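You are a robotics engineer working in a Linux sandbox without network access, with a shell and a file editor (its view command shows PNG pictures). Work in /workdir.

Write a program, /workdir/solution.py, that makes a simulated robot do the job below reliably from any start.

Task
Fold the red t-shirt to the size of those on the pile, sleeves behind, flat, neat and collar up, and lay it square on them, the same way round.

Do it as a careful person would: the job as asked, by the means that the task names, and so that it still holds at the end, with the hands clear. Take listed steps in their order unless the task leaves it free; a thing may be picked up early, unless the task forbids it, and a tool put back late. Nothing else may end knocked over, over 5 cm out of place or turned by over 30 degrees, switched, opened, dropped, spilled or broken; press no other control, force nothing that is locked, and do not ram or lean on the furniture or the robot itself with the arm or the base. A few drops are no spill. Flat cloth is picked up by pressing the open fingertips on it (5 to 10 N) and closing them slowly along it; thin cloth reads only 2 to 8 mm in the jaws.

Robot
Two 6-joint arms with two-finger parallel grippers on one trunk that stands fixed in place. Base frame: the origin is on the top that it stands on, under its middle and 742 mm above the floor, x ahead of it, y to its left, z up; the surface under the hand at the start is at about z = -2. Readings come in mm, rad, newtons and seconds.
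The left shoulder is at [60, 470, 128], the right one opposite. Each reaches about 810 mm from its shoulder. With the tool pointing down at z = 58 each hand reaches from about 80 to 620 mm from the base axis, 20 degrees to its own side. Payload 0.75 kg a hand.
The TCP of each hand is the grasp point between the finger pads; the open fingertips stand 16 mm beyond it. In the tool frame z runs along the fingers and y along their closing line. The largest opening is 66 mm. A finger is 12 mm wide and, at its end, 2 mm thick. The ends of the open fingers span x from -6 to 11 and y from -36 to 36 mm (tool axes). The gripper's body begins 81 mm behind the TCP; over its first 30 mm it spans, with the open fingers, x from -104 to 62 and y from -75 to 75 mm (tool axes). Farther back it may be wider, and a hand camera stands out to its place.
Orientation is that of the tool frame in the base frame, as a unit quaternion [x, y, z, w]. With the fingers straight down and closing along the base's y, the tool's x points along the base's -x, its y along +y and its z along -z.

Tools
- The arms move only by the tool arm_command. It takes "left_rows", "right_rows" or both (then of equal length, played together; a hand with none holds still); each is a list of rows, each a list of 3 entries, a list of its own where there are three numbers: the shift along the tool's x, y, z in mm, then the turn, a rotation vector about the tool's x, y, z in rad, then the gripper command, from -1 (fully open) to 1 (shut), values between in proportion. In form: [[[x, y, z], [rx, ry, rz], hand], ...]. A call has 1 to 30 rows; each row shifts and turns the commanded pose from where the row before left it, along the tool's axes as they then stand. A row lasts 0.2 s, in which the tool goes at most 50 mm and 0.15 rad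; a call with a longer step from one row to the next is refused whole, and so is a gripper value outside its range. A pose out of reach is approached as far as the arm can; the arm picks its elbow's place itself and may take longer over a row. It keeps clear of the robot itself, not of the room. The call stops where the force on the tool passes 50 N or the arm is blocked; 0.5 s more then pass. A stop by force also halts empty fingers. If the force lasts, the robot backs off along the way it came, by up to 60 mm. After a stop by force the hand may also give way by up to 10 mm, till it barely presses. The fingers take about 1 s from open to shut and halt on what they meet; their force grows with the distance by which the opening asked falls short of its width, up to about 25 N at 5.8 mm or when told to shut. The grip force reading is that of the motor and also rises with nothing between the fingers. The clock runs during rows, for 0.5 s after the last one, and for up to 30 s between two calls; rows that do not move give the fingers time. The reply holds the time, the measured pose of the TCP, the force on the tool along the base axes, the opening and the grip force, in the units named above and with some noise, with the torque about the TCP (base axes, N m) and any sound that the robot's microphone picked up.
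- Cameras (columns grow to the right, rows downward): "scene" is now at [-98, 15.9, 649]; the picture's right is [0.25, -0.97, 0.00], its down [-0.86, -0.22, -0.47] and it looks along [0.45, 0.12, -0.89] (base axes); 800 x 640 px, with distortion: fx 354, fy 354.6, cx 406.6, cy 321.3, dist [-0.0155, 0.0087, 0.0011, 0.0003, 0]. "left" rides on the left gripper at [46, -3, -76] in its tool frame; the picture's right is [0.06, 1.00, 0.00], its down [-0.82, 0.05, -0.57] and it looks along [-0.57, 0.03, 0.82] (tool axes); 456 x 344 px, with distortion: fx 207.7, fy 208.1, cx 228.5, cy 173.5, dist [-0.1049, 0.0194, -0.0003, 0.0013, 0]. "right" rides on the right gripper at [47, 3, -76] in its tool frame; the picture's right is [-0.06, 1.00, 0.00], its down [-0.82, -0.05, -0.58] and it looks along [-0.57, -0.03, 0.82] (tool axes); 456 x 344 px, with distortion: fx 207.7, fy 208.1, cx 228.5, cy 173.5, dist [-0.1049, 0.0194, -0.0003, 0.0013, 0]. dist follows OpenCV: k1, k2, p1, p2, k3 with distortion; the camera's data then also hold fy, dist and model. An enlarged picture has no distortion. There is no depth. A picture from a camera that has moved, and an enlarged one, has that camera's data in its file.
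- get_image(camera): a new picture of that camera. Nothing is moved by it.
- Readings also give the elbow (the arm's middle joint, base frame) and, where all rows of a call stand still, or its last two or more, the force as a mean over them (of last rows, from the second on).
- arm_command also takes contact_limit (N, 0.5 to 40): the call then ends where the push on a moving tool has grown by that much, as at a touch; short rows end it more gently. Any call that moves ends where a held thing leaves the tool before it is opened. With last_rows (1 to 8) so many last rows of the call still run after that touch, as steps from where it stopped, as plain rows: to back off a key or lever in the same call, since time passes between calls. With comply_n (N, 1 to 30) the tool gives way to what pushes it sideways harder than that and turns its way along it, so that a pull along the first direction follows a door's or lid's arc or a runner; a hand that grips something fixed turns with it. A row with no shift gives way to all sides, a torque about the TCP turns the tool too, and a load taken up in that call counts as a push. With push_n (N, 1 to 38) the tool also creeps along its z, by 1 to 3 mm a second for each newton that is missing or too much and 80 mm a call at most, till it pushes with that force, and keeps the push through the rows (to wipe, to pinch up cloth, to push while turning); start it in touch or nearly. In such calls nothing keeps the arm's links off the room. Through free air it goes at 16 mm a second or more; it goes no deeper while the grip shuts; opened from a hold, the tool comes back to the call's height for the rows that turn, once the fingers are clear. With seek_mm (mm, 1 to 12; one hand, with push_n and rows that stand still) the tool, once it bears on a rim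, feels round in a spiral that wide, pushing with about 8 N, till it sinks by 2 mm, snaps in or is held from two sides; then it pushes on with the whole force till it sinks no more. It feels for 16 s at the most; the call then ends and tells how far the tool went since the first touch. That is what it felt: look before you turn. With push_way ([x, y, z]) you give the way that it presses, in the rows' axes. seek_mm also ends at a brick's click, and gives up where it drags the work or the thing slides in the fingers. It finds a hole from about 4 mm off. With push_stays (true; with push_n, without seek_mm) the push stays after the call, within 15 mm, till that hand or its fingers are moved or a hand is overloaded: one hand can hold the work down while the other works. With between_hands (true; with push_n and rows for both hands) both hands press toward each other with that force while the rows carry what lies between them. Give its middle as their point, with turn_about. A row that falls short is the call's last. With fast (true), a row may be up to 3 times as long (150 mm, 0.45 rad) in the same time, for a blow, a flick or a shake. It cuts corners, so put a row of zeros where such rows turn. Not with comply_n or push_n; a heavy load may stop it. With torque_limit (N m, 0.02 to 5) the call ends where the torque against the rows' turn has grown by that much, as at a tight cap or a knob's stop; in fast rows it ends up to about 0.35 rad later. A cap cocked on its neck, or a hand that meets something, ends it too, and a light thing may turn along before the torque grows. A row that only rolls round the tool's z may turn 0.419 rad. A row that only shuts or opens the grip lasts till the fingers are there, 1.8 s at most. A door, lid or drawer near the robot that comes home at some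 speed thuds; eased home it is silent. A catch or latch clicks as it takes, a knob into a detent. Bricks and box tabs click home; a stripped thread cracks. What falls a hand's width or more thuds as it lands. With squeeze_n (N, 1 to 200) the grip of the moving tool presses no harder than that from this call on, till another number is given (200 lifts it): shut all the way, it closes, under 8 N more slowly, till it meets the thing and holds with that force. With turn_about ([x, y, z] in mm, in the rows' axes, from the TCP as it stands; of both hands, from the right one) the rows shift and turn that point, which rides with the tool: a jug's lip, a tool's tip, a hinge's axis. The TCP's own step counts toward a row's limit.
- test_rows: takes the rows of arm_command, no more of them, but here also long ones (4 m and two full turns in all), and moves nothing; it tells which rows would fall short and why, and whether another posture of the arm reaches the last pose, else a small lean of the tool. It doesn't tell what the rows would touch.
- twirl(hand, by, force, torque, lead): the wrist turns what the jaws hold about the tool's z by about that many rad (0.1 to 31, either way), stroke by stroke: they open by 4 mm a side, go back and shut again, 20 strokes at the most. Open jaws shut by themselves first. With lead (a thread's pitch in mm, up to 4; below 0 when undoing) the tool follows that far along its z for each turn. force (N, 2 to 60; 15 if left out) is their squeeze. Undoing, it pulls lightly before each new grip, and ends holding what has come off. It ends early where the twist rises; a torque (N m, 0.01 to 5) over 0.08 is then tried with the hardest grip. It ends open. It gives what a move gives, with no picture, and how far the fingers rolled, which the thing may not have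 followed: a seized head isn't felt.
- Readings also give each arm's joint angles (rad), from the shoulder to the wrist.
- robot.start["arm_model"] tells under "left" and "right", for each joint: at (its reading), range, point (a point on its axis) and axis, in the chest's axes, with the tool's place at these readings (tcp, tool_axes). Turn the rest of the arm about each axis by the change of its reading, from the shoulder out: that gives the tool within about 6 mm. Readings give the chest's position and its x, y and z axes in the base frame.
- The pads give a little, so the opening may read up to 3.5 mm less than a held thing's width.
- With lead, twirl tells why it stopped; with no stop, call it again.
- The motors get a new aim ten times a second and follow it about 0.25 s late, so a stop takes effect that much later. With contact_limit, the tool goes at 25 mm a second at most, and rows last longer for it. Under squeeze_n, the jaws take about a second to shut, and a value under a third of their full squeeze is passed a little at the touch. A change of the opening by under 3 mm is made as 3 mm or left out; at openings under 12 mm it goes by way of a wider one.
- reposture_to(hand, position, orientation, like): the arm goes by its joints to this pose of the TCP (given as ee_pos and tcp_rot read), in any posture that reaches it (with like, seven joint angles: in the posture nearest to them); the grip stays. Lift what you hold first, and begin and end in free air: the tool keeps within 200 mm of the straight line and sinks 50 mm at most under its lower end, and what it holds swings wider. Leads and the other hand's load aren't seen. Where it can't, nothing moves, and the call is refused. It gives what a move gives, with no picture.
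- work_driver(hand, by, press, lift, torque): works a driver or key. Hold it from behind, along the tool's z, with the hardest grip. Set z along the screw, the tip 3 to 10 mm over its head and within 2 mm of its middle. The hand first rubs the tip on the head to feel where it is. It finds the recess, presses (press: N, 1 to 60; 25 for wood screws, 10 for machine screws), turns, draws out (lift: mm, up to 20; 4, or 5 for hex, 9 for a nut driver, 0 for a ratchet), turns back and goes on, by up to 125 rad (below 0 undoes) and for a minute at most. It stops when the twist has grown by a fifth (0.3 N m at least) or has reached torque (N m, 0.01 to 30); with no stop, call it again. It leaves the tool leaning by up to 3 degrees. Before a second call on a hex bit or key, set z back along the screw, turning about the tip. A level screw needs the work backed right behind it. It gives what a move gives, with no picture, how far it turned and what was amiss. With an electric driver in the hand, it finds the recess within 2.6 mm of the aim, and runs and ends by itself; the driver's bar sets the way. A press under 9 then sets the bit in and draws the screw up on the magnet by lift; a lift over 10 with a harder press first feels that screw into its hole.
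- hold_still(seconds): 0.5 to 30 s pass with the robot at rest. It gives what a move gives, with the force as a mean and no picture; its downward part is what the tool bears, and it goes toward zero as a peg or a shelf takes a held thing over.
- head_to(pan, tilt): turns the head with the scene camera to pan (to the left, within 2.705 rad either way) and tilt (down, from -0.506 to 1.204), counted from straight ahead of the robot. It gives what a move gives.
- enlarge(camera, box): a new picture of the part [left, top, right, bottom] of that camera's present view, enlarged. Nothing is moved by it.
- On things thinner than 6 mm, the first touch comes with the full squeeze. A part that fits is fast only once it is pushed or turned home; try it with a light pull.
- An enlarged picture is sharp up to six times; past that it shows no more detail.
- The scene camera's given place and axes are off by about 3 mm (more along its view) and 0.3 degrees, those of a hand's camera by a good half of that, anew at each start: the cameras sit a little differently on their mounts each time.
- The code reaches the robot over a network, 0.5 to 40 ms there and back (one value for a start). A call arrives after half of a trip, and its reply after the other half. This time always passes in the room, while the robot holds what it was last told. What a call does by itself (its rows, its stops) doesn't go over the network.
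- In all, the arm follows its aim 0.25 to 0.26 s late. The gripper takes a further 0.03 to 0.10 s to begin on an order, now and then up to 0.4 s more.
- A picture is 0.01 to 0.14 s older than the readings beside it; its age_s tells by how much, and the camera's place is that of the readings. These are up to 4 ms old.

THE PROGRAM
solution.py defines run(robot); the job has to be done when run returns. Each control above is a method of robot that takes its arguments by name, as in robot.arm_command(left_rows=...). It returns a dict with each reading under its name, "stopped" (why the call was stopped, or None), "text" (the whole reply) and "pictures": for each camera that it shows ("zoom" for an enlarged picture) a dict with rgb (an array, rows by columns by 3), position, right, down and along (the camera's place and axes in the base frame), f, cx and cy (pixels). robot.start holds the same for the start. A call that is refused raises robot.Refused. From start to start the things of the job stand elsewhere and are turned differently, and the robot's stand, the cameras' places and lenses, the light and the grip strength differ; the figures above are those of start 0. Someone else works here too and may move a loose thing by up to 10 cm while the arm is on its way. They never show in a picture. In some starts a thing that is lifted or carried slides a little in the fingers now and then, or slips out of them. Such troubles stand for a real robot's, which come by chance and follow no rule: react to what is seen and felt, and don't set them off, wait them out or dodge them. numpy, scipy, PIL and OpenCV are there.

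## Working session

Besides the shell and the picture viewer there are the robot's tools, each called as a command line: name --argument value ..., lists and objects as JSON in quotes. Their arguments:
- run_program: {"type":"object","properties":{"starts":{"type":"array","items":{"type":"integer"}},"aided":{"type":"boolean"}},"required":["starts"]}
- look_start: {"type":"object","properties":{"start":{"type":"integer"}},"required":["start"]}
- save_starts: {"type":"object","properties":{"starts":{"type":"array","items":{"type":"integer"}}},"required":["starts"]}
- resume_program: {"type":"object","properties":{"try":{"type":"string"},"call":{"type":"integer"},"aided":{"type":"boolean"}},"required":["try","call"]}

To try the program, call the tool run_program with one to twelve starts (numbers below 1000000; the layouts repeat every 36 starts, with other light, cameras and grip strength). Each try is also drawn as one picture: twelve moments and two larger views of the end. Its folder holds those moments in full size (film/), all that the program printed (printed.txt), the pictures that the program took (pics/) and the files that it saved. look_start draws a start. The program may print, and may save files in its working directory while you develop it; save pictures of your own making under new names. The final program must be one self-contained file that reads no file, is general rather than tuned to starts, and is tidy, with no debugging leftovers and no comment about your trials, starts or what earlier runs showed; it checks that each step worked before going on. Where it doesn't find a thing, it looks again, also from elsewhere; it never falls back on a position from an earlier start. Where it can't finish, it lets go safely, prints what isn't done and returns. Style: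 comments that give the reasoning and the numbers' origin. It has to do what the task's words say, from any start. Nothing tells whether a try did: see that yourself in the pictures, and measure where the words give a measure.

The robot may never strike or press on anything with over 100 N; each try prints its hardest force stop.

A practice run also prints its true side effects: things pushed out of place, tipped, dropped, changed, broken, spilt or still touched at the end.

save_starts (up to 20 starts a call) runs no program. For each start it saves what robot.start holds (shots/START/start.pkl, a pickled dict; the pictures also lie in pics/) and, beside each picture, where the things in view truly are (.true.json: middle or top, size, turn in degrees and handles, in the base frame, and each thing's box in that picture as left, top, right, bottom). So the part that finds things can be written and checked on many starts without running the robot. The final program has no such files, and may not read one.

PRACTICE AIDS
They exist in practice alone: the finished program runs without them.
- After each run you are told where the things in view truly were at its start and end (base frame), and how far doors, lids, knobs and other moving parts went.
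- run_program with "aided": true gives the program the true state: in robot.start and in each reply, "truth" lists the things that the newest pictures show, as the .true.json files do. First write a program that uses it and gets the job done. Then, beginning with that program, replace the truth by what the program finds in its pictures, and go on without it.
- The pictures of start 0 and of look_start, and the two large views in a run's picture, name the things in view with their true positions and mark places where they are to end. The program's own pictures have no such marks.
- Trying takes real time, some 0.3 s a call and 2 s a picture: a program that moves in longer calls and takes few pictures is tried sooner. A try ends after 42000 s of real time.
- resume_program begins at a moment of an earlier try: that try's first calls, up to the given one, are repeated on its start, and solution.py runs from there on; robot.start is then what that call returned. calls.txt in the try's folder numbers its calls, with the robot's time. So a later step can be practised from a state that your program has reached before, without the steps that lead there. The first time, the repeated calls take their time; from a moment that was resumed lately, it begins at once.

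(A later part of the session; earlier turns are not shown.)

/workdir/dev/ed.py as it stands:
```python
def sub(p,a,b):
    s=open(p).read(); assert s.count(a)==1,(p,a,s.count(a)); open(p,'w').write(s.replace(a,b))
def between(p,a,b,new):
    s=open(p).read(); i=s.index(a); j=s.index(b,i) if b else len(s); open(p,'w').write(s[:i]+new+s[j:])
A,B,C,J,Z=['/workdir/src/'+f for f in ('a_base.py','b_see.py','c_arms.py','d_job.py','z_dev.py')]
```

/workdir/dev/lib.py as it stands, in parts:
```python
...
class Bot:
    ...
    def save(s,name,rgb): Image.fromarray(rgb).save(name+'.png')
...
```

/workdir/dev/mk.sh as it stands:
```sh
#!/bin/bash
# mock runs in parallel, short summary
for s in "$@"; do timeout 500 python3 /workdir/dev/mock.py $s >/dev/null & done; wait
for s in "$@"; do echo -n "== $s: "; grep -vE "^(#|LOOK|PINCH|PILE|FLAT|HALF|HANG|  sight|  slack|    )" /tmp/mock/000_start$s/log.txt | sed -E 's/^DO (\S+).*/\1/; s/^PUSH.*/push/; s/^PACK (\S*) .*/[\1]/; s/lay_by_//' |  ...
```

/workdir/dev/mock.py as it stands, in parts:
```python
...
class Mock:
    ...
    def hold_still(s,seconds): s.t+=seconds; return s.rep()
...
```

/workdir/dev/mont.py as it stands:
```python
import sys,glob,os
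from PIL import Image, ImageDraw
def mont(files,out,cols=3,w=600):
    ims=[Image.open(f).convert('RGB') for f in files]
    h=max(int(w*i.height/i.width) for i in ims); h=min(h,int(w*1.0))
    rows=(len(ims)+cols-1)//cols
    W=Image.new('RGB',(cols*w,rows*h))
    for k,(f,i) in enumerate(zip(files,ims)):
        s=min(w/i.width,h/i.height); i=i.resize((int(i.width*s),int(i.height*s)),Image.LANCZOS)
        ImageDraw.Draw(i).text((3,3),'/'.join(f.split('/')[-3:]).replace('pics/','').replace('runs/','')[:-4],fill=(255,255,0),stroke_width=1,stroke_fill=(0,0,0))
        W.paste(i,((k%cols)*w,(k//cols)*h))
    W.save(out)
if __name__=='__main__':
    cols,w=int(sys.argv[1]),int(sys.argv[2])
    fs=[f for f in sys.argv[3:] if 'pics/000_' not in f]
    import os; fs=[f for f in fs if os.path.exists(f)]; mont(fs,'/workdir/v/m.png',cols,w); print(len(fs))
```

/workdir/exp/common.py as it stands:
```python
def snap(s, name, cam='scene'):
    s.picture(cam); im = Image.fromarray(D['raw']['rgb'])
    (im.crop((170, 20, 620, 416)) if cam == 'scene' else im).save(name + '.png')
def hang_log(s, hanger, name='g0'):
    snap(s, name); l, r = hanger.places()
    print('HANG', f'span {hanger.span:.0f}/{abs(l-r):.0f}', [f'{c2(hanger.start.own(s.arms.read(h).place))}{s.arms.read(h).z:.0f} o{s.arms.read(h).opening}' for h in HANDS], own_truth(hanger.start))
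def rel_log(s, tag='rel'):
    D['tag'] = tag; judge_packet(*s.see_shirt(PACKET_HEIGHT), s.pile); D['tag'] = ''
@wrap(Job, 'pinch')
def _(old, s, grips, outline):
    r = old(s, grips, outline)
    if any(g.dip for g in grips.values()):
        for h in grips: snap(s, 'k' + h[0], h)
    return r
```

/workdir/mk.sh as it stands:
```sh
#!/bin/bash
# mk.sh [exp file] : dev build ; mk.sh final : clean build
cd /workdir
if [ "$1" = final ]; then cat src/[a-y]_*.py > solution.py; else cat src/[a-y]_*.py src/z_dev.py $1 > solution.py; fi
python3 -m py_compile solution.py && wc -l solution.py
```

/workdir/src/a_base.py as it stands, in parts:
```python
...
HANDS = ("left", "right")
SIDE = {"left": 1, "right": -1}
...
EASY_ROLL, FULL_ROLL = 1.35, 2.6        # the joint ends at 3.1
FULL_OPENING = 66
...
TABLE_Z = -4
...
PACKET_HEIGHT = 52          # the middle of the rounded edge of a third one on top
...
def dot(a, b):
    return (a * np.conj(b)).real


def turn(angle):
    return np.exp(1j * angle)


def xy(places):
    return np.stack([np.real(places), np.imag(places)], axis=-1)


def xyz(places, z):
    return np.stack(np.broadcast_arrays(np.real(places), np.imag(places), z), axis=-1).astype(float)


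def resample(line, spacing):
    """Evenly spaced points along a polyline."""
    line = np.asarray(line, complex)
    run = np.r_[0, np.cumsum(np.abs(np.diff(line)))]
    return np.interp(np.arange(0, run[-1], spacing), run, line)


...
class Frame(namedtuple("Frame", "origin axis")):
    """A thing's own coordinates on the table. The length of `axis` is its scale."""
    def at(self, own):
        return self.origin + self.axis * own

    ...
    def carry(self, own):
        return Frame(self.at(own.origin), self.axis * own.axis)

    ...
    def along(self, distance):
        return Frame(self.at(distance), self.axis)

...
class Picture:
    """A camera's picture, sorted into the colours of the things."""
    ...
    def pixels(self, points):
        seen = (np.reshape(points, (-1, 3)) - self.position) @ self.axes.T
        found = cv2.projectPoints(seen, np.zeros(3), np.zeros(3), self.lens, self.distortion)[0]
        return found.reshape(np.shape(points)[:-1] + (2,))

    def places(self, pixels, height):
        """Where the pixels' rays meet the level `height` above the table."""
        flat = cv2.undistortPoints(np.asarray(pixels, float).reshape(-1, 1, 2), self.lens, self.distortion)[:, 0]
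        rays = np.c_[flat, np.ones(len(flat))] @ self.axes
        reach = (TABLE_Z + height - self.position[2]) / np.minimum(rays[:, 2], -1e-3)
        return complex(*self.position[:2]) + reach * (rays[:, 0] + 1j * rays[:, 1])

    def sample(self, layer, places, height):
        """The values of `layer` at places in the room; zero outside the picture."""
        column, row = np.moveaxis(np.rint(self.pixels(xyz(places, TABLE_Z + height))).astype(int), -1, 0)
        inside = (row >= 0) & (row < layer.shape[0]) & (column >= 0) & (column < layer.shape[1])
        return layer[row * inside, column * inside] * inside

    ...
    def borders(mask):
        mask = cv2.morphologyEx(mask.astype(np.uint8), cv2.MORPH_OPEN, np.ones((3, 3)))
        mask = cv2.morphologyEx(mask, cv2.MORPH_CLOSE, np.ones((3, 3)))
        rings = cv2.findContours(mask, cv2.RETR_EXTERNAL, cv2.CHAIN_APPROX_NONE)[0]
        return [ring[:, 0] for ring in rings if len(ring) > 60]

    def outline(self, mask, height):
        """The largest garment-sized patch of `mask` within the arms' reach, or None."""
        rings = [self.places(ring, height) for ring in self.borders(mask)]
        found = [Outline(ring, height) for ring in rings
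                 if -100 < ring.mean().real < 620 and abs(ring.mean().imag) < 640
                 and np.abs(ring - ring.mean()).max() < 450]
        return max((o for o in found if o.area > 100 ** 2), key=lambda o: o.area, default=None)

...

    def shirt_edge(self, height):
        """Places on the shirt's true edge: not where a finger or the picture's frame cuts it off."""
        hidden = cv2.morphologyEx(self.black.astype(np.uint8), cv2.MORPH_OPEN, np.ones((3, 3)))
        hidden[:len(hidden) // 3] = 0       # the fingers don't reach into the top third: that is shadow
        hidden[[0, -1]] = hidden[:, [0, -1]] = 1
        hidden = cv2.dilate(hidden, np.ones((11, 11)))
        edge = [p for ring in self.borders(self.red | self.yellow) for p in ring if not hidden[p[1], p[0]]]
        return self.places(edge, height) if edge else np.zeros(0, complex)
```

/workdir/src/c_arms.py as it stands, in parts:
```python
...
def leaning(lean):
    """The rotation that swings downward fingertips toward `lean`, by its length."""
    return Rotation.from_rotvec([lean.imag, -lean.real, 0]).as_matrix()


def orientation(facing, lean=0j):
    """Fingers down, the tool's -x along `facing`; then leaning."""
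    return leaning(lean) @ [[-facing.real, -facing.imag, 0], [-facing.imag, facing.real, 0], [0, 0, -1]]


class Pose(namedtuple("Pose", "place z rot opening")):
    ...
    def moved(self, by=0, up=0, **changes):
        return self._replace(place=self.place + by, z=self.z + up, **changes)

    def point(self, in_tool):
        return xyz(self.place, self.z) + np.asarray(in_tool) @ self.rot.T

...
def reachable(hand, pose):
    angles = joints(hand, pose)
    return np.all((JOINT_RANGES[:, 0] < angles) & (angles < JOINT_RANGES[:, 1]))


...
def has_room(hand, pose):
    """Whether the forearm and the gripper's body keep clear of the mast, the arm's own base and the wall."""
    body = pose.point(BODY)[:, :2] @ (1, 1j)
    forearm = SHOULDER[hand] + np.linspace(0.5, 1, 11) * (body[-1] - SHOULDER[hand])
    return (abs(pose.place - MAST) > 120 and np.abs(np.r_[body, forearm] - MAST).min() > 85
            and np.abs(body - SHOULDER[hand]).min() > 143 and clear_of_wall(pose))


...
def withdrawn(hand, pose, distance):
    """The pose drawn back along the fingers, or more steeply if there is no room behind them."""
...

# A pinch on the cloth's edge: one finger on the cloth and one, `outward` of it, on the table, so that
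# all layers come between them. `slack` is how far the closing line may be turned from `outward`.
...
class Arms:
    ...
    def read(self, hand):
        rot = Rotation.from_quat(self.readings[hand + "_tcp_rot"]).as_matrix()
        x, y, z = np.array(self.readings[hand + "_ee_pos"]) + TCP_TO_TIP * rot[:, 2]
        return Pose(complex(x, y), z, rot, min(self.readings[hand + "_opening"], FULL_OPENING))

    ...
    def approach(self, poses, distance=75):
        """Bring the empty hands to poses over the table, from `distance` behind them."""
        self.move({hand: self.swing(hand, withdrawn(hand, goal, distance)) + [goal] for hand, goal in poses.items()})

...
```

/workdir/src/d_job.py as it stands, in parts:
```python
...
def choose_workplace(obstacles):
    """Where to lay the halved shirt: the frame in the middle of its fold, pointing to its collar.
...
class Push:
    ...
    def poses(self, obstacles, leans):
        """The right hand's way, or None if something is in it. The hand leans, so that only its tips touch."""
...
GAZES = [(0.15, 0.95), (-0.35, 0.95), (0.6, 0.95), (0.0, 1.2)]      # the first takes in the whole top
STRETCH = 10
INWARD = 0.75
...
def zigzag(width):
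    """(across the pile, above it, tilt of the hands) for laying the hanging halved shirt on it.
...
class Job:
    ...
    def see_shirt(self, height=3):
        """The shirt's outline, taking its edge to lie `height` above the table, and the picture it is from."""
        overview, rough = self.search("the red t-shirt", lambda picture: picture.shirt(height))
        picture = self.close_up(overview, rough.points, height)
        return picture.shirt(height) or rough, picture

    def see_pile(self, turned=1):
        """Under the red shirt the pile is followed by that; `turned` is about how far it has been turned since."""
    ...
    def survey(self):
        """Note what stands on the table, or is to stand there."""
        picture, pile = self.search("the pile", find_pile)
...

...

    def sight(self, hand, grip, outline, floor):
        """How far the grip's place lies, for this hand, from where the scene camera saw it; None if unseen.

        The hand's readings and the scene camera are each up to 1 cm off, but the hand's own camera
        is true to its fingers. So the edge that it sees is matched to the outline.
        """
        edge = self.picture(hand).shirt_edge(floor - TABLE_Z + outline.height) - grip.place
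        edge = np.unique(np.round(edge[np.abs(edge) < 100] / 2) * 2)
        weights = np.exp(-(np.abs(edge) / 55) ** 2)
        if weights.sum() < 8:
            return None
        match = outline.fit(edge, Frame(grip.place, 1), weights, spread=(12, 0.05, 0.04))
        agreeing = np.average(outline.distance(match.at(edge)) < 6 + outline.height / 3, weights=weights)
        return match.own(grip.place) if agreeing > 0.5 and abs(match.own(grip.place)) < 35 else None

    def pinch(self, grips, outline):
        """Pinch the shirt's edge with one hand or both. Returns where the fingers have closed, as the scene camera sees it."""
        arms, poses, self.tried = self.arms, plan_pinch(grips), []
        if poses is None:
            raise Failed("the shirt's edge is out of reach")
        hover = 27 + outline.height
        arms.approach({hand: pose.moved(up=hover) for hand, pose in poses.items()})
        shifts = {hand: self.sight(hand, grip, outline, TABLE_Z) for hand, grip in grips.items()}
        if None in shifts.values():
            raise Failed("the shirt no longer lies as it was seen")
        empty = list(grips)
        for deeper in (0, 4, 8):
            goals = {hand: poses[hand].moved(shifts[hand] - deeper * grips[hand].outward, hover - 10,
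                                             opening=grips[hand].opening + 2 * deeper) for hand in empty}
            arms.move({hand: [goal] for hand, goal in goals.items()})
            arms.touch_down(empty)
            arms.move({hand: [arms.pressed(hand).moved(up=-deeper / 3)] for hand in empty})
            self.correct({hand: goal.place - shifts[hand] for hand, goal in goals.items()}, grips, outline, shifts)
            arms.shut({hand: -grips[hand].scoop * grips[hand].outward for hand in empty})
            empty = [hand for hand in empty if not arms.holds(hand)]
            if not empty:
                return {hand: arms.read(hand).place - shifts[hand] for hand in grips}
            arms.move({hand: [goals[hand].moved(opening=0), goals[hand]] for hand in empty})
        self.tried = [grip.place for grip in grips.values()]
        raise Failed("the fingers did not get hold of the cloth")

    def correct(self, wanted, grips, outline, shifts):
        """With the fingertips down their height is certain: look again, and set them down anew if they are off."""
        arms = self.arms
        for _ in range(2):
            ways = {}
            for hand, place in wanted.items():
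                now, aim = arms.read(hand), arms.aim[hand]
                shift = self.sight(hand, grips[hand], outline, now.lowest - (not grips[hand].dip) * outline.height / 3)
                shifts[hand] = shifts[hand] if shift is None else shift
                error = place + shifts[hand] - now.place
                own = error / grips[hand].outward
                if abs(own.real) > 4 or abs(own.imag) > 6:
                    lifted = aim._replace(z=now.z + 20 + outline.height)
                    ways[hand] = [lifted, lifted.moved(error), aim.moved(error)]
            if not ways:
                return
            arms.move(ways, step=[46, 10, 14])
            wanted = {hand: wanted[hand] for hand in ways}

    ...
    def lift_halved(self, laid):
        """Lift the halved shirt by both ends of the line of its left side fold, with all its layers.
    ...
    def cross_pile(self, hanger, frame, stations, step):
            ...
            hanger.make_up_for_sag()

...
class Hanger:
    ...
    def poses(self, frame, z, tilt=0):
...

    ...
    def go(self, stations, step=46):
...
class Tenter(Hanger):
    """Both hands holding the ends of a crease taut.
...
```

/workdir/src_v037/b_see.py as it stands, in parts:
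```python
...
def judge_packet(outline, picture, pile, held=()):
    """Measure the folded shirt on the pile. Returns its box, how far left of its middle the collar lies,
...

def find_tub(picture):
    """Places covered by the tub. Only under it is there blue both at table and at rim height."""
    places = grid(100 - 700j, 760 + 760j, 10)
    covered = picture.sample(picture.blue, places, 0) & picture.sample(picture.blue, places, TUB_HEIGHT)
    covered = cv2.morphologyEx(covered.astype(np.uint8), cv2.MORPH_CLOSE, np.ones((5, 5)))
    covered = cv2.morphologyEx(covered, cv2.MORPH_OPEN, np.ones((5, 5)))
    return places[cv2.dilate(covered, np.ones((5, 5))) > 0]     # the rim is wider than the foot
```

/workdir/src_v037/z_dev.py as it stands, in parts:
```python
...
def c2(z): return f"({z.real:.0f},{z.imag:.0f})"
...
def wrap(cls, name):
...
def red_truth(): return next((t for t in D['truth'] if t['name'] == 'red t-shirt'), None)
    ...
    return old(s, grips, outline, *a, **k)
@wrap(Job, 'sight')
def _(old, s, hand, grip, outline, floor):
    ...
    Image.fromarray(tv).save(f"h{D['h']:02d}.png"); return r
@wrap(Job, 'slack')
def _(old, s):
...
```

```bash
cd /workdir; ls -dt runs/* | head -3; for d in $(ls -dt runs/* | head -2); do stat -c '%y %n' $d/log.txt; grep -v swing $d/log.txt | cut -c1-190; done
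```

```text
runs/040_start29
runs/039_start0
runs/038_start12
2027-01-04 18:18:00.608328983 +0000 runs/040_start29/log.txt
PILE (269,-214) -20 207x182 g(273,-217) b(280,-213)
LOOK t01 call 7 area 71 {'centre': [273, 143, 2], 'top_z': 28, 'own_corners': [[441, 178, 5], [223, -19, -4], [162, 20, -4], [398, 238, -3]], 'lies_open': 0.48, 'neck': [350, 56, -4]}
HALF (-27,4) -2 (59,8) ['(188,142)5', '(187,-152)-4', '(117,-170)-4', '(115,151)-3', '(217,-7)-4'] collar (216,-6) hem-sh 4
PINCH left (274,275) out 132 facing -138 lean 0.12
PINCH right (395,142) out -48 facing 45 lean 0.61
#8 [693 163.1] pinch/approach n20 | l [276 275  37] F[1 1 2] o34.4 | r [397 143  23] F[ -5 -10   0] o49.5  
  sight left h01 (2,-4) floor -4
  sight right h02 (1,-12) floor -4
#11 [696 164.0] _/pinch n1 | l [277 270  26] F[0 0 2] o34.4 | r [395 134  -1] F[ 6 12  0] o49.5  
#12 [705 165.2] pinch/touch_down n9 | l [275 273  14] F[ 0 -1 -3] o34.4 | r [396 135  -1] F[1 1 0] o49.7 stopped in row 4 (right hand): touch 
#13 [719 167.3] pinch/touch_down n8 | l [278 269  -3] F[ 1 -1  5] o34.7 stopped in row 8 (left hand): touch 
#14 [724 168.0] _/pinch n1 | l [278 269  -3] F[-2  2 13] o34.6 | r [396 134  -1] F[ 2  4 10] o49.5  
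  sight left h03 (3,-4) floor -6
  sight right h04 (7,-8) floor -10
#17 [739 169.9] pinch/correct n6 | r [406 138  -1] F[-3 -5 14] o49.7  
  sight right h05 (6,-9) floor -10
#19 [771 173.4] pinch/shut n9 | l [282 265  -3] F[-1  1 11] o4.1 | r [399 148  -1] F[-6 -9  6] o3.4  
#22 [806 177.6] lift_halved/go n17 | l [158 149 391] F[ 2  2 -4] o4.1 | r [279  27 385] F[ 0  1 -2] o3.1  
HANG span 175/172 ['(-169,88)391 o4.1', '(-171,-83)385 o3.1'] ['(-161,-90)362', '(-133,-18)137', '(-230,17)78', '(-143,-4)289', '(-222,-88)313']
#26 [815 179.0] experiment/go n2 | l [155 150 391] F[ 3 -3 -2] o4.1 | r [277  25 387] F[ 0  5 -1] o3.1  
HANG span 185/175 ['(-171,91)391 o4.1', '(-172,-83)387 o3.1'] ['(-162,-90)363', '(-126,-19)141', '(-226,16)78', '(-143,-4)292', '(-225,-87)314']
#28 [823 180.1] experiment/go n2 | l [153 152 391] F[ 3 -6  1] o4.1 | r [275  24 389] F[1 8 1] o3.1  
HANG span 195/177 ['(-172,94)391 o4.1', '(-175,-83)389 o3.1'] ['(-165,-88)366', '(-129,-22)143', '(-227,14)79', '(-143,-3)294', '(-226,-87)316']
PILE (269,-214) -20 207x183 g(273,-217)
#32 [843 182.6] cross_pile/go n8 | l [220 -72 393] F[ 3  6 -5] o4.1 | r [ 388 -134  402] F[-9 -2 -5] o3.1  
#33 [869 185.3] cross_pile/go n11 | l [ 158 -274  164] F[2 9 0] o4.1 | r [ 326 -336  167] F[-1  2  2] o3.1  
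#34 [887 186.6] cross_pile/go n4 | l [ 178 -210   71] F[  2 -10  -2] o4.1 | r [ 344 -272   84] F[-7 -2  0] o3.1  
#35 [907 187.8] cross_pile/go n3 | l [ 202 -137   70] F[ 3 -9 -2] o4.1 | r [ 366 -198   66] F[-8 -1  0] o3.1  
#36 [921 188.7] cross_pile/go n2 | l [ 210 -102   56] F[  4 -10  -3] o4.1 | r [ 377 -162   54] F[-9 -2  1] o3.1  
LOOK t02 call 38 area 34 {'centre': [254, -184, 47], 'top_z': 83, 'own_corners': [[373, -182, 42], [307, -144, 34], [262, -160, 34], [289, -191, 55]], 'lies_open': 0.27, 'neck': [357, -241, 
PACK  t02 (-21,15) -0 224x186 col -6 L25 W5 E98 B40 J29 S91 C24 V43 | mean 12 top 48 (86,66)42 (11,79)34 (-25,48)34 (11,29)55 (92,5)37 green (4,1)
#39 [965 192.3] stack/release n6 | l [188 -97 101] F[ 1  0 -3] o18.2 | r [ 444 -193  113] F[-9 -3  0] o18.2  
#40 [969 197.3] stack/park n22 | l [252 561 228] F[2 1 3] o18.2 | r [ 250 -561  226] F[ 4 -1  2] o18.2  
LOOK t03 call 42 area 39 {'centre': [251, -184, 47], 'top_z': 83, 'own_corners': [[369, -177, 36], [304, -143, 35], [260, -163, 35], [287, -190, 55]], 'lies_open': 0.27, 'neck': [356, -238, 
PACK rel t03 (-20,21) -6 223x193 col 4 L22 W21 E138 B40 J32 S57 C16 V51 | mean 12 top 48 (81,69)36 (8,79)35 (-26,45)35 (8,29)55 (90,8)37 green (4,-0)
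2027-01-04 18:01:12.548292139 +0000 runs/039_start0/log.txt
PILE (287,-249) -27 220x177 g(289,-249) b(296,-246)
LOOK t01 call 7 area 82 {'centre': [287, 140, 5], 'top_z': 35, 'own_corners': [[475, 184, 0], [268, -43, 3], [179, 14, -1], [394, 276, -1]], 'lies_open': 0.53, 'neck': [359, 64, 6]}
HALF (-16,6) 3 (53,3) ['(211,150)0', '(212,-157)3', '(108,-175)-1', '(89,163)-1', '(206,-17)6'] collar (222,-3) hem-sh 23
PINCH left (278,275) out 137 facing -133 lean 0.12
PINCH right (425,145) out -43 facing 50 lean 0.71
#8 [768 164.1] pinch/approach n20 | l [280 276  37] F[ 0 -1  2] o34.0 | r [422 148  20] F[ -6 -10   0] o65.9  
  sight left h01 (-15,-11) floor -4
  sight right h02 (2,13) floor -4
#11 [773 165.0] _/pinch n1 | l [266 265  26] F[ 0 -1  2] o34.0 | r [428 160  10] F[ -6 -12   1] o65.9  
#12 [779 166.2] pinch/touch_down n9 | l [264 268  13] F[ 0  0 -4] o34.0 | r [428 162  10] F[ -5 -10   0] o65.9 stopped in row 4 (right hand): touch 
#13 [789 168.1] pinch/touch_down n8 | l [268 262   1] F[ 1 -1  3] o34.6 stopped in row 7 (left hand): touch 
#14 [794 168.8] _/pinch n1 | l [268 263   1] F[-1  1  9] o34.0 | r [426 161  10] F[ 7 14  4] o65.9  
  sight left h03 (-6,3) floor -2
  sight right h04 (-9,3) floor 1
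#17 [807 170.6] pinch/correct n6 | l [268 279   1] F[-1  1  7] o34.3 | r [421 151  13] F[1 2 2] o65.9  
  sight left h05 (-4,6) floor -1
  sight right h06 (-14,-2) floor 4
#20 [854 177.9] pinch/shut n9 | l [274 274   1] F[-2  2  9] o5.9 | r [404 164  11] F[ -4 -10   3] o4.3  
#23 [887 182.0] lift_halved/go n17 | l [159 151 391] F[ 1  3 -3] o1.9 | r [300  33 391] F[ 0  0 -2] o4.3  
HANG span 181/184 ['(-168,94)391 o1.9', '(-167,-90)391 o4.3'] ['(-139,-115)358', '(-166,-107)165', '(-236,-15)79', '(-122,-26)280', '(-205,-107)313']
#27 [898 183.3] experiment/go n2 | l [156 151 392] F[ 1 -1 -1] o1.9 | r [300  30 396] F[4 8 5] o4.3  
HANG span 191/188 ['(-170,97)392 o1.9', '(-169,-91)396 o4.3'] ['(-143,-115)362', '(-163,-110)171', '(-234,-21)81', '(-121,-27)285', '(-206,-109)317']
#29 [907 184.4] experiment/go n2 | l [153 152 392] F[ 2 -5  2] o1.9 | r [300  28 396] F[3 8 5] o4.3  
HANG span 201/192 ['(-171,99)392 o1.9', '(-170,-93)396 o4.3'] ['(-148,-116)361', '(-162,-110)171', '(-232,-21)82', '(-125,-26)287', '(-206,-110)317']
PILE (287,-249) -27 221x177
#33 [929 187.3] cross_pile/go n10 | l [249 -98 397] F[ 3  7 -5] o1.9 | r [ 419 -186  411] F[-11   0  -6] o4.3  
#34 [952 190.1] cross_pile/go n11 | l [ 167 -291  169] F[3 9 0] o1.9 | r [ 332 -380  168] F[4 2 0] o4.3  
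#35 [970 191.7] cross_pile/go n4 | l [ 198 -229   76] F[  2 -10  -3] o1.9 | r [ 359 -321   90] F[-7 -1  0] o4.3  
#36 [985 192.8] cross_pile/go n3 | l [ 225 -160   70] F[ 2 -8 -2] o1.9 | r [ 389 -250   70] F[-8 -1  1] o4.3  
#37 [996 193.8] cross_pile/go n2 | l [ 238 -127   58] F[ 3 -9 -2] o1.9 | r [ 404 -216   56] F[-9 -1  1] o4.3  
LOOK t02 call 39 area 37 {'centre': [298, -245, 56], 'top_z': 89, 'own_corners': [[411, -240, 38], [392, -294, 40], [311, -244, 38], [324, -238, 57]], 'lies_open': 0.25, 'neck': [382, -305, 
PACK  t02 (26,5) 2 227x182 col -16 L14 W1 E128 B40 J12 S60 C64 V37 | mean 17 top 50 (107,64)38 (114,7)40 (19,15)38 (28,26)57 (110,-7)52 green (1,2)
#40 [1016 196.2] stack/release n6 | l [179 -77 114] F[ 0 -7 -2] o17.8 | r [ 460 -256  119] F[-8 -2  0] o18.1  
#41 [1020 200.9] stack/park n21 | l [251 562 228] F[3 2 2] o17.8 | r [ 252 -564  233] F[ 2 -1  3] o18.1  
LOOK t03 call 43 area 37 {'centre': [297, -251, 55], 'top_z': 86, 'own_corners': [[409, -240, 38], [393, -295, 40], [310, -246, 38], [322, -244, 55]], 'lies_open': 0.25, 'neck': [382, -313, 
PACK rel t03 (23,2) 4 217x189 col -10 L53 W27 E145 B80 J24 S58 C40 V34 | mean 16 top 47 (105,63)38 (116,7)40 (19,13)38 (29,20)55 (114,-14)50 green (2,2)
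```

```bash
cd /workdir; F=""; for d in runs/039_start0 runs/040_start29; do F="$F $d/kl.png $d/kr.png $d/g0.png $d/g2.png $d/p03.png"; done; python3 dev/mont.py 5 330 $F
```

```text
10
```

View /workdir/v/m.png

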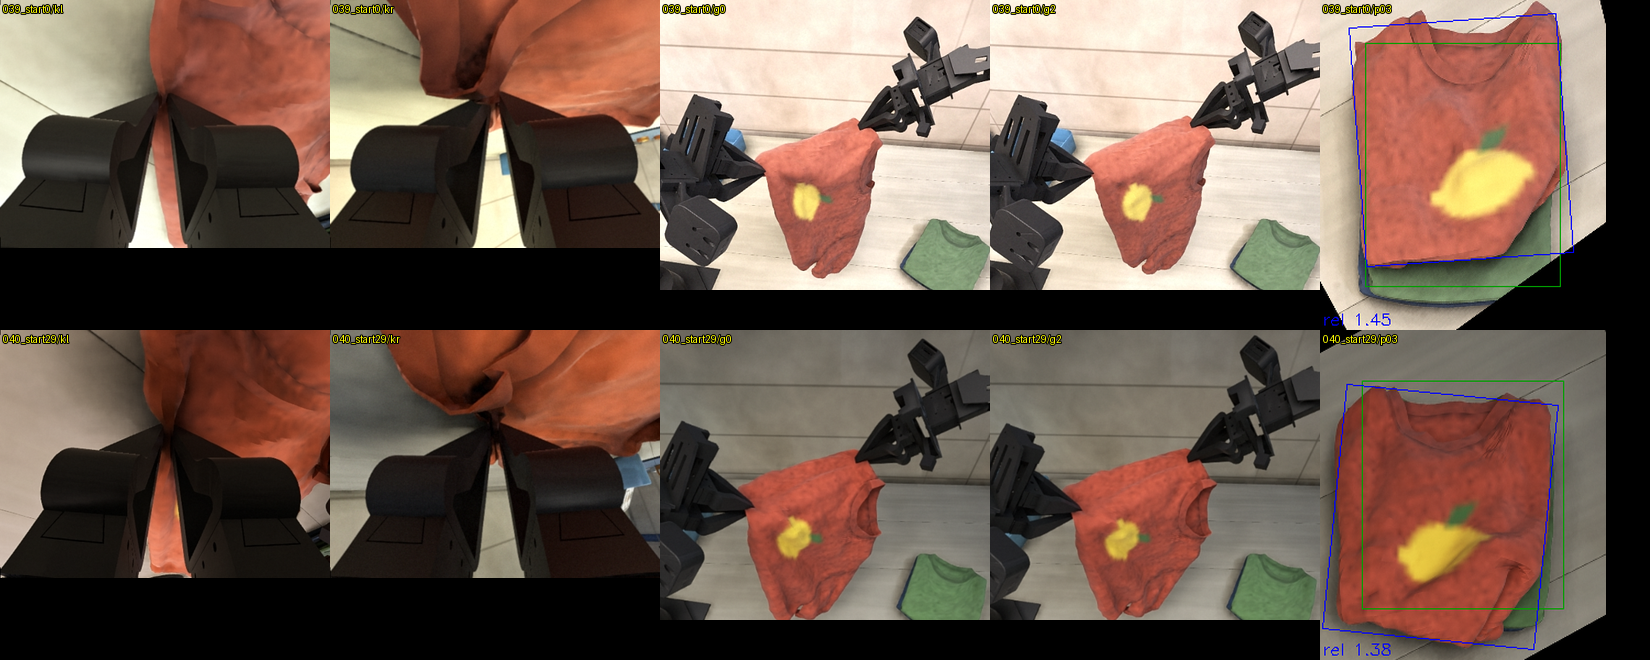

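```bash
cd /workdir
cat > /tmp/e.py <<'E'
exec(open('dev/ed.py').read())
between(A,'''    def places(self, pixels, height):''','''    def sample(self''','''    def rays(self, pixels):
        flat = cv2.undistortPoints(np.asarray(pixels, float).reshape(-1, 1, 2), self.lens, self.distortion)[:, 0]
        return np.c_[flat, np.ones(len(flat))] @ self.axes

''')
sub(A,'''        rings = [self.places(ring, height) for ring in self.borders(mask)]''','''        rings = [landing(self.position, self.rays(ring), height) for ring in self.borders(mask)]''')
between(A,'''    def shirt_edge(self, height):''','''        hidden = cv2.morph''','''    def shirt_edge(self):
        """Rays to the shirt's true edge: not where a finger or the picture's frame cuts it off."""
''')
sub(A,'''        return self.places(edge, height) if edge else np.zeros(0, complex)''','''        return self.rays(edge) if edge else np.zeros((0, 3))''')
sub(A,'''def resample(line, spacing):''','''def landing(start, rays, height):
    """Where rays from `start` meet the level `height` above the table."""
    reach = (TABLE_Z + height - start[..., 2]) / np.minimum(rays[:, 2], -1e-3)
    return (start + reach[:, None] * rays) @ (1, 1j, 0)


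def resample(line, spacing):''')
sub(B,'''def find_tub(picture):''','''def hand_error(views, outline, place, floor=None):
    """How far a hand has to aim beside `place` to meet it, or None if the shirt isn't as in `outline`.

    The hand's readings are up to 1 cm and 6 degrees off, but its camera is true to its fingers. So the hand is
    shifted and turned about its fingertips till the edge in its `views` (picture, read pose) lies on the outline.
    `floor` is the height that it read on the table.
    """
    tips, cameras, rays = [], [], []
    for picture, pose in views:
        edge = picture.shirt_edge()
        seen = landing(picture.position, edge, outline.height)
        chosen = np.unique(np.round(seen / 4), return_index=True)[1]
        for ray in edge[chosen[np.abs(seen[chosen] - place) < 200]]:
            tips.append(pose.point((0, 0, 0)))
            cameras.append(picture.position - tips[-1])
            rays.append(ray)
    if len(rays) < 15:
        return None
    tips, cameras, rays = map(np.array, (tips, cameras, rays))

    def edge_with(error):
        spin = Rotation.from_rotvec(error[3:])
        return landing(tips + error[:3] + spin.apply(cameras), spin.apply(rays), outline.height)

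    expected = np.array([0, 0, 0 if floor is None else TABLE_Z - floor, 0, 0, 0])
    stiffness = np.diag(1 / np.array([12, 12, 7 if floor is None else 1.5, 0.04, 0.04, 0.04]) ** 2)
    error = expected.astype(float)
    for doubt in (30, 25, 20, 15, 12, 10, 8, 8, 6, 6, 6, 6):
        seen = edge_with(error)
        gap, partner = outline.tree.query(xy(seen))
        normal = outline.normals[partner]
        slope = np.array([dot(edge_with(error + nudge) - seen, normal) / 1e-4 for nudge in 1e-4 * np.eye(6)])
        # The edge's height is unsure, which tells the more the flatter a ray is. Six points in a row count as one.
        slant = dot(rays @ (1, 1j, 0), normal) / rays[:, 2]
        unsure = 1 + (np.abs(seen - place) / 50) ** 2 + (slant * (1 + outline.height / 4)) ** 2
        pull = slope / (6 * 1.5 ** 2 * unsure) / (1 + gap ** 2 / (doubt ** 2 + 9 * unsure)) ** 2
        miss = dot(seen - outline.points[partner], normal)
        error -= np.linalg.solve(pull @ slope.T + stiffness, pull @ miss + stiffness @ (error - expected))
    agreeing = np.average(gap < 6 + outline.height / 3, weights=1 / unsure)
    return -complex(*error[:2]) if agreeing > 0.5 and np.hypot(*error[:2]) < 35 else None


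def find_tub(picture):''')
between(J,'''    def sight(self, hand''','''    def pinch(self''','''    def view(self, hand):
        return self.picture(hand), self.arms.read(hand)

''')
between(J,'''        hover = 27 + outline.height''','''        if None in shifts''','''        arms.approach({hand: looking(hand, pose) for hand, pose in poses.items()}, 0)
        views = {hand: self.view(hand) for hand in grips}
        shifts = {hand: hand_error([views[hand]], outline, grip.place) for hand, grip in grips.items()}
''')
sub(J,'''grips[hand].outward, hover - 10,''','''grips[hand].outward, 20 + outline.height,''')
sub(J,'''grips, outline, shifts)
            arms.shut''','''grips, outline, views, shifts)
            arms.shut''')
sub(J,'def correct(self, wanted, grips, outline, shifts):','def correct(self, wanted, grips, outline, views, shifts):')
sub(J,'''                shift = self.sight(hand, grips[hand], outline, now.lowest - (not grips[hand].dip) * outline.height / 3)
''','''                floor = now.lowest - (not grips[hand].dip) * outline.height / 3
                shift = hand_error([views[hand], self.view(hand)], outline, grips[hand].place, floor)
''')
sub(C,'''# A pinch on the cloth's edge''','''def looking(hand, pose):
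    """The pose from which the hand's camera has the place of `pose` and its surroundings in clear view."""
    back = withdrawn(hand, pose.moved(opening=FULL_OPENING), 125)
    aside = back.moved(-35 * pose.facing)
    return aside if reachable(hand, aside) and has_room(hand, aside) else back


# A pinch on the cloth's edge''')
sub(J,'STRETCH = 10','STRETCH = 15')
between(Z,"@wrap(Job, 'sight')","@wrap(Job, 'slack')",'''@wrap(Job, 'view')
def _(old, s, hand):
    r = old(s, hand); r[0].raw = D['raw']; r[0].hand = hand; return r
_he = hand_error
def hand_error(views, outline, place, floor=None):
    box = {}
    def tr(f, e, a):
        if f.f_code.co_name == 'hand_error' and e == 'return': box.update(f.f_locals)
    sys.setprofile(tr); r = _he(views, outline, place, floor); sys.setprofile(None); D['h'] += 1; n = f"h{D['h']:02d}"
    pickle.dump(([(v.raw, tuple(p)) for v, p in views], outline.points, outline.height, place, floor, red_truth()), open(n + '.pkl', 'wb'))
    if 'error' not in box: print('  sight', n, 'nothing'); return r
    e = box['error']; print('  sight', views[0][0].hand, n, r is not None and c2(r), f"z {e[2]:.0f} rot {np.round(e[3:] * 100).astype(int)} agree {box['agreeing']:.2f}")
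    pic, pose = views[-1]; q = Picture(pic.raw); R = Rotation.from_rotvec(e[3:]); t = pose.point((0, 0, 0))
    q.position = t + e[:3] + R.apply(q.position - t); q.axes = R.apply(q.axes); im = pic.raw['rgb'].copy(); P3 = xyz(np.r_[outline.points[::2], place], TABLE_Z + outline.height)
    ok = ((P3 - q.position) @ q.axes[2]) > .5 * np.linalg.norm(P3 - q.position, axis=1)
    for k, px in enumerate(q.pixels(P3)):
        if ok[k]: cv2.circle(im, tuple(px.astype(int).tolist()), *((4, (0, 255, 0)) if k == len(P3) - 1 else (1, (0, 0, 255))), -1)
    Image.fromarray(im).save(n + '.png'); return r
''')
E
python3 /tmp/e.py; cat > exp/e10.py <<'E'
def experiment(robot):
    global INWARD
    s = Job(robot); s.see_pile(); s.survey()
    hanger, middle = s.lift_halved(choose_workplace(s.taken))
    hang_log(s, hanger)
    for k, (tilt, lam) in enumerate(((-.6, 1), (-.6, 1.7), (0, 1.7), (.7, 1.7), (.7, 1), (0, 1)), 1):
        hanger.go([(hanger.start.along(-170), 395, -tilt, lam)]); robot.hold_still(seconds=.5); hang_log(s, hanger, f'g{k}')
E
./mk.sh exp/common.py; bash dev/mk.sh 3; grep sight /tmp/mock/000_start3/log.txt | head -20;  ./mk.sh "exp/common.py exp/e10.py"
```

```text
1625 solution.py
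== 3: push corners hem halve [] pat [free] return_pile push [free] The red t-shirt lies folded on the pile. 
  sight left h01 (2,0) z 1 rot [-1  0  0] agree 1.00
  sight right h02 (2,0) z 1 rot [1 0 0] agree 1.00
  sight left h03 (2,1) z 1 rot [0 0 0] agree 1.00
  sight right h04 (2,1) z 4 rot [0 0 0] agree 1.00
  sight left h05 (-1,-1) z -0 rot [0 0 0] agree 1.00
  sight right h06 (-0,0) z -0 rot [0 0 0] agree 1.00
  sight left h07 (-1,-0) z -1 rot [0 0 0] agree 1.00
  sight right h08 (-1,-0) z -1 rot [0 0 0] agree 1.00
  sight left h09 (-0,-1) z -0 rot [0 0 0] agree 1.00
  sight right h10 (0,-0) z -0 rot [0 0 0] agree 1.00
  sight left h11 (-1,-0) z -1 rot [0 0 0] agree 1.00
  sight right h12 (-1,-0) z -1 rot [0 0 0] agree 1.00
  sight left h13 (1,1) z 0 rot [0 0 0] agree 1.00
  sight right h14 (1,0) z 1 rot [1 0 0] agree 0.98
  sight left h15 (1,1) z 0 rot [0 0 0] agree 1.00
  sight right h16 (5,3) z 6 rot [-1 -1  0] agree 0.99
  sight right h17 (5,3) z 6 rot [-1 -1  0] agree 0.99
1632 solution.py
```

resume_program --try "038_start29" --call 121 --aided true

```text
start 29: the program ran to its end; ended at 194 s after 41 calls; force stops 0; side effects: yd pile was pushed out of place; yd pile was pushed out of place; yd tee is still touched; picture: runs/041_start29/film.png
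truly, at the start (base frame, mm): red t-shirt middle [295.0, 83.0, 20.0], its own corners (two of the hem, then the upper outer ends) [[297.0, 102.0, -4.0], [249.0, 56.0, -4.0], [218.0, 27.0, 0.0], [353.0, 163.0, -5.0]], the middle of its top edge [183.0, 58.0, -4.0], 24% lying open; folded green t-shirt middle [167.0, -230.0, 24.0]; folded blue t-shirt middle [170.0, -222.0, 4.0]; blue washing tub middle [441.0, 589.0, 29.0], turned -4.0 degrees
truly, at the end (base frame, mm): red t-shirt middle [198.0, 88.0, 287.0], its own corners (two of the hem, then the upper outer ends) [[273.0, 35.0, 360.0], [268.0, 51.0, 146.0], [178.0, 50.0, 84.0], [246.0, 97.0, 273.0]], the middle of its top edge [253.0, -13.0, 324.0], 14% lying open; folded green t-shirt middle [273.0, -217.0, 24.0]
```

```bash
cd /workdir; d=$(ls -dt runs/* | head -1); grep -v swing $d/log.txt | cut -c1-170; python3 dev/mont.py 4 400 $d/h0[1-4].png $d/g?.png
```

```text
PILE (269,-214) -20 207x183 g(273,-217) b(280,-213)
LOOK t01 call 7 area 71 {'centre': [273, 143, 2], 'top_z': 28, 'own_corners': [[441, 178, 5], [223, -19, -4], [162, 20, -4], [398, 238, -3]], 'lies_open': 0.48, 'neck': [
HALF (-27,4) -2 (59,8) ['(188,142)5', '(187,-151)-4', '(117,-170)-4', '(115,151)-3', '(217,-7)-4'] collar (216,-6) hem-sh 4
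PINCH left (274,275) out 132 facing -138 lean 0.12
PINCH right (395,142) out -48 facing 45 lean 0.61
#8 [12 162.7] pinch/approach n18 | l [290 309 127] F[0 1 3] o66.1 | r [333  58  92] F[-2 -6  0] o65.5  
  sight left h01 (-2,-7) z -0 rot [-2  0 -2] agree 1.00
  sight right h02 (2,-15) z 3 rot [ 0 -2  0] agree 1.00
#11 [14 164.7] _/pinch n3 | l [274 268  28] F[ 1 -1  3] o33.5 | r [401 130  15] F[ -5 -10   0] o48.6  
#12 [22 166.7] pinch/touch_down n10 | l [272 269   2] F[ 2 -2 -3] o33.5 | r [402 131  -1] F[2 1 1] o48.6 stopped in row 7 (right hand): touch 
#13 [33 168.2] pinch/touch_down n6 | l [273 268  -3] F[ 1 -1 -1] o33.5 stopped in row 5 (left hand): touch 
#14 [38 168.9] _/pinch n1 | l [273 268  -3] F[-2  1 14] o33.8 | r [402 130  -1] F[ 2  4 10] o48.6  
  sight left h03 (-1,-6) z 2 rot [-1  0 -2] agree 1.00
  sight right h04 (4,-11) z 5 rot [ 0 -2  2] agree 0.98
#17 [50 170.8] pinch/correct n5 | r [403 134  -1] F[-3 -5 12] o48.8  
  sight right h05 (3,-13) z 5 rot [-1 -2  1] agree 0.98
#19 [75 174.2] pinch/shut n9 | l [279 262  -3] F[ 0  0 10] o4.1 | r [391 146  -1] F[-4 -4  7] o4.3  
#22 [107 178.4] lift_halved/go n17 | l [152 151 392] F[ 3  0 -4] o4.1 | r [267  27 384] F[ 0  2 -2] o4.3  
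HANG span 176/169 ['(-168,90)392 o4.1', '(-173,-79)384 o4.3'] ['(-148,-76)358', '(-170,-61)141', '(-231,-5)86', '(-135,-8)333', '(-204,-97)327']
#24 [119 180.2] experiment/go n5 | l [152 150 394] F[ 3 -2 -3] o4.1 | r [264  27 390] F[2 7 2] o4.3  
HANG span 176/168 ['(-169,90)394 o4.1', '(-174,-78)390 o4.3'] ['(-152,-78)371', '(-167,-68)139', '(-218,-1)74', '(-134,-9)348', '(-210,-97)314']
#27 [136 182.7] experiment/go n4 | l [150 148 392] F[ 0 -6  2] o4.1 | r [262  21 395] F[-5 -2 -3] o4.1  
HANG span 176/169 ['(-171,89)392 o4.1', '(-180,-80)395 o4.1'] ['(-163,-78)368', '(-167,-83)145', '(-222,-18)76', '(-149,-7)329', '(-213,-105)319']
#30 [150 185.4] experiment/go n5 | l [150 148 393] F[ 0 -5  3] o4.1 | r [267  25 391] F[3 6 1] o4.1  
HANG span 176/170 ['(-172,90)393 o4.1', '(-174,-80)391 o4.1'] ['(-164,-79)356', '(-168,-71)145', '(-225,-4)82', '(-154,-4)295', '(-218,-95)322']
#33 [172 188.2] experiment/go n5 | l [150 148 393] F[-1 -4  2] o4.1 | r [263  22 398] F[-6 -4 -5] o4.1  
HANG span 176/169 ['(-172,89)393 o4.1', '(-179,-80)398 o4.1'] ['(-179,-80)358', '(-172,-79)165', '(-233,-21)104', '(-157,-25)263', '(-214,-102)348']
#36 [189 190.7] experiment/go n4 | l [153 151 391] F[ 0  1 -4] o4.1 | r [266  21 398] F[-6 -4 -7] o4.1  
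HANG span 176/173 ['(-167,90)391 o4.1', '(-177,-83)398 o4.1'] ['(-174,-80)361', '(-163,-69)163', '(-226,-9)103', '(-151,-25)267', '(-214,-100)345']
#39 [207 193.5] experiment/go n5 | l [152 151 393] F[ 2  0 -4] o4.1 | r [268  26 390] F[3 8 3] o4.0  
HANG span 176/170 ['(-168,90)393 o4.1', '(-173,-81)390 o4.0'] ['(-162,-78)360', '(-155,-63)146', '(-220,-1)84', '(-139,-14)273', '(-210,-98)324']
11
```

View /workdir/v/m.png

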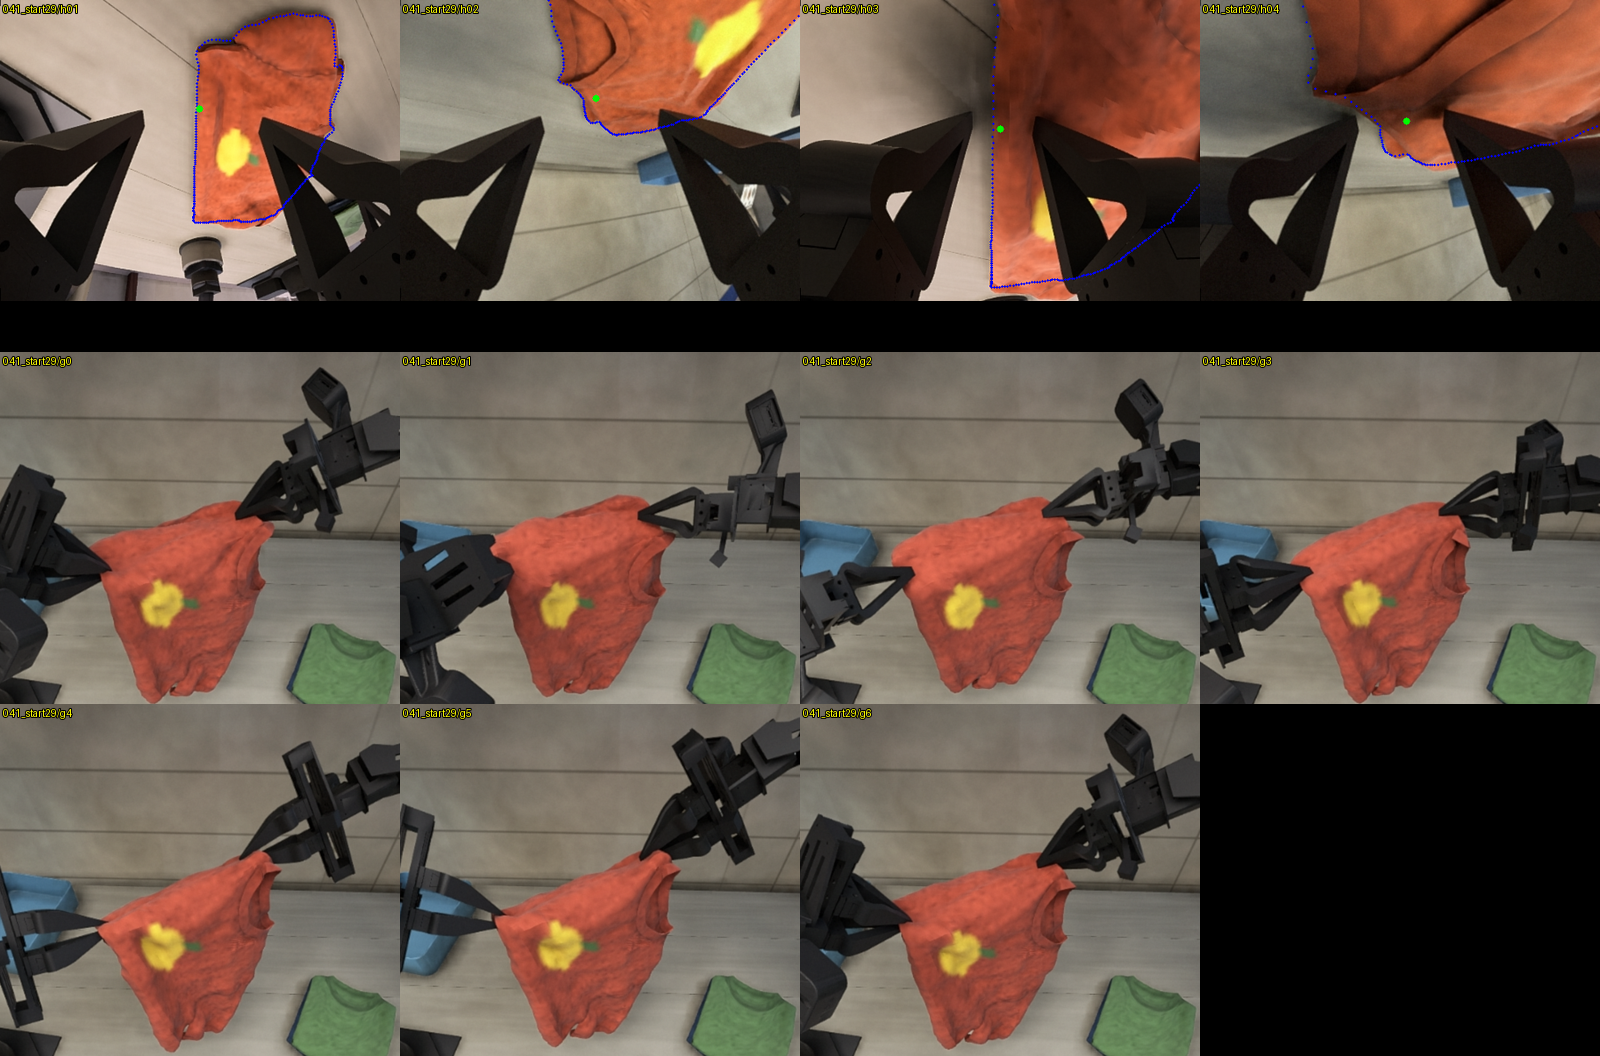

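```bash
cd /workdir && cat >> exp/common.py <<'E'
def resumed_hang(robot, l0=.61, ax=-48):
    """Job and hanger for a moment at which the halved shirt hangs"""
    s = Job(robot)
    for h in HANDS: s.arms.aim[h] = s.arms.aim[h]._replace(opening=0)
    hg = Tenter(s.arms, FULL_ROLL); u = turn(np.radians(ax))
    hg.start = Frame(hg.start.at(170), 1j * u)
    for h, f, l, d in (('left', -1j * u, 0, .12), ('right', 1j * u, l0, .14)):
        hg.pinched[h] = s.arms.aim[h]._replace(rot=leaning(SIDE[h] * u * d) @ orientation(f, l * f))
    s.see_pile(); s.floor = -9
    return s, hg
def try_lay(s, hg, path, aim, tag, step=30, lift=True):
    frame = s.pile.frame.carry(aim); s.cross_pile(hg, frame, path, step); D['tag'] = tag
    judge_packet(*s.see_shirt(PACKET_HEIGHT), s.pile, hg.places())
    if lift: s.cross_pile(hg, frame, [(20, 120, 0.5), (0, 240, 0.2), (70, 370, 0)], 46)
    return frame
E
cat > exp/e11.py <<'E'
def experiment(robot):
    global INWARD
    s, hg = resumed_hang(robot); aim = Frame(10 - 12j, 1); end = [(-33, 55, 0.7), (45, 36, 0.7), (81, 24, 0.7)]
    INWARD = 1.2
    try_lay(s, hg, zigzag(182), aim, 'old1.2')
    try_lay(s, hg, [(160, 345, 0), (-95, 200, .3), (-90, 140, .5)] + end, aim, 'drag')
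    try_lay(s, hg, [(115, 370, -.4), (-101, 140, 0), (-33, 55, .3), (45, 36, 0.5), (81, 24, 0.7)], aim, 'lowtilt', lift=False)
E
./mk.sh "exp/common.py exp/e11.py"; cat > dev/res.sh <<'E'
#!/bin/bash
# res.sh cols width [pattern]: packet lines and pictures of the newest run
cd /workdir; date; d=$(ls -dt runs/* | head -1); grep -E "^(PACK|HANG|Trace|[A-Za-z]*Error|Failed)|reach|stopped.*(left the|force)${3:+|$3}" $d/log.txt | cut -c1-200; tail -1 $d/log.txt | cut -c1-100; python3 dev/mont.py $1 $2 $d/p??.png
E
```

```text
1647 solution.py
```

resume_program --try "041_start29" --call 143 --aided true

```text
start 29: the program ran to its end; ended at 183 s after 5 calls; force stops 0; side effects: yd pile was pushed out of place; yd pile was pushed out of place; yd tee is still touched; picture: runs/042_start29/film.png
truly, at the start (base frame, mm): red t-shirt middle [295.0, 83.0, 20.0], its own corners (two of the hem, then the upper outer ends) [[297.0, 102.0, -4.0], [249.0, 56.0, -4.0], [218.0, 27.0, 0.0], [353.0, 163.0, -5.0]], the middle of its top edge [183.0, 58.0, -4.0], 24% lying open; folded green t-shirt middle [167.0, -230.0, 24.0]; folded blue t-shirt middle [170.0, -222.0, 4.0]; blue washing tub middle [441.0, 589.0, 29.0], turned -4.0 degrees
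truly, at the end (base frame, mm): red t-shirt middle [311.0, -137.0, 297.0], its own corners (two of the hem, then the upper outer ends) [[399.0, -146.0, 374.0], [391.0, -169.0, 161.0], [318.0, -194.0, 99.0], [344.0, -111.0, 334.0]], the middle of its top edge [398.0, -194.0, 346.0], 15% lying open; folded green t-shirt middle [273.0, -217.0, 24.0]; folded blue t-shirt middle [280.0, -213.0, 4.0]
```

```bash
cd /workdir && sed -n '140,145p' runs/041_start29/calls.txt | cut -c1-100; bash dev/res.sh 4 400
```

```text
140 174.2 s arm_command
141 174.2 s get_image
142 174.4 s get_image
143 178.4 s arm_command
144 178.4 s get_image
145 180.2 s arm_command
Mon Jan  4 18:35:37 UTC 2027
Traceback (most recent call last):
  File "solution.py", line 581, in nearest_reachable
    raise Failed(f"the {hand} hand does not reach far enough")
<run_path>.Failed: the left hand does not reach far enough
<run_path>.Failed: the left hand does not reach far enoughTraceback (most recent call last):
  File "/workdir/dev/mont.py", line 16, in <module>
    import os; fs=[f for f in fs if os.path.exists(f)]; mont(fs,'/workdir/v/m.png',cols,w); print(len(fs))
                                                        ~~~~^^^^^^^^^^^^^^^^^^^^^^^^^^^^^^
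  File "/workdir/dev/mont.py", line 5, in mont
    h=max(int(w*i.height/i.width) for i in ims); h=min(h,int(w*1.0))
ValueError: max() iterable argument is empty
```

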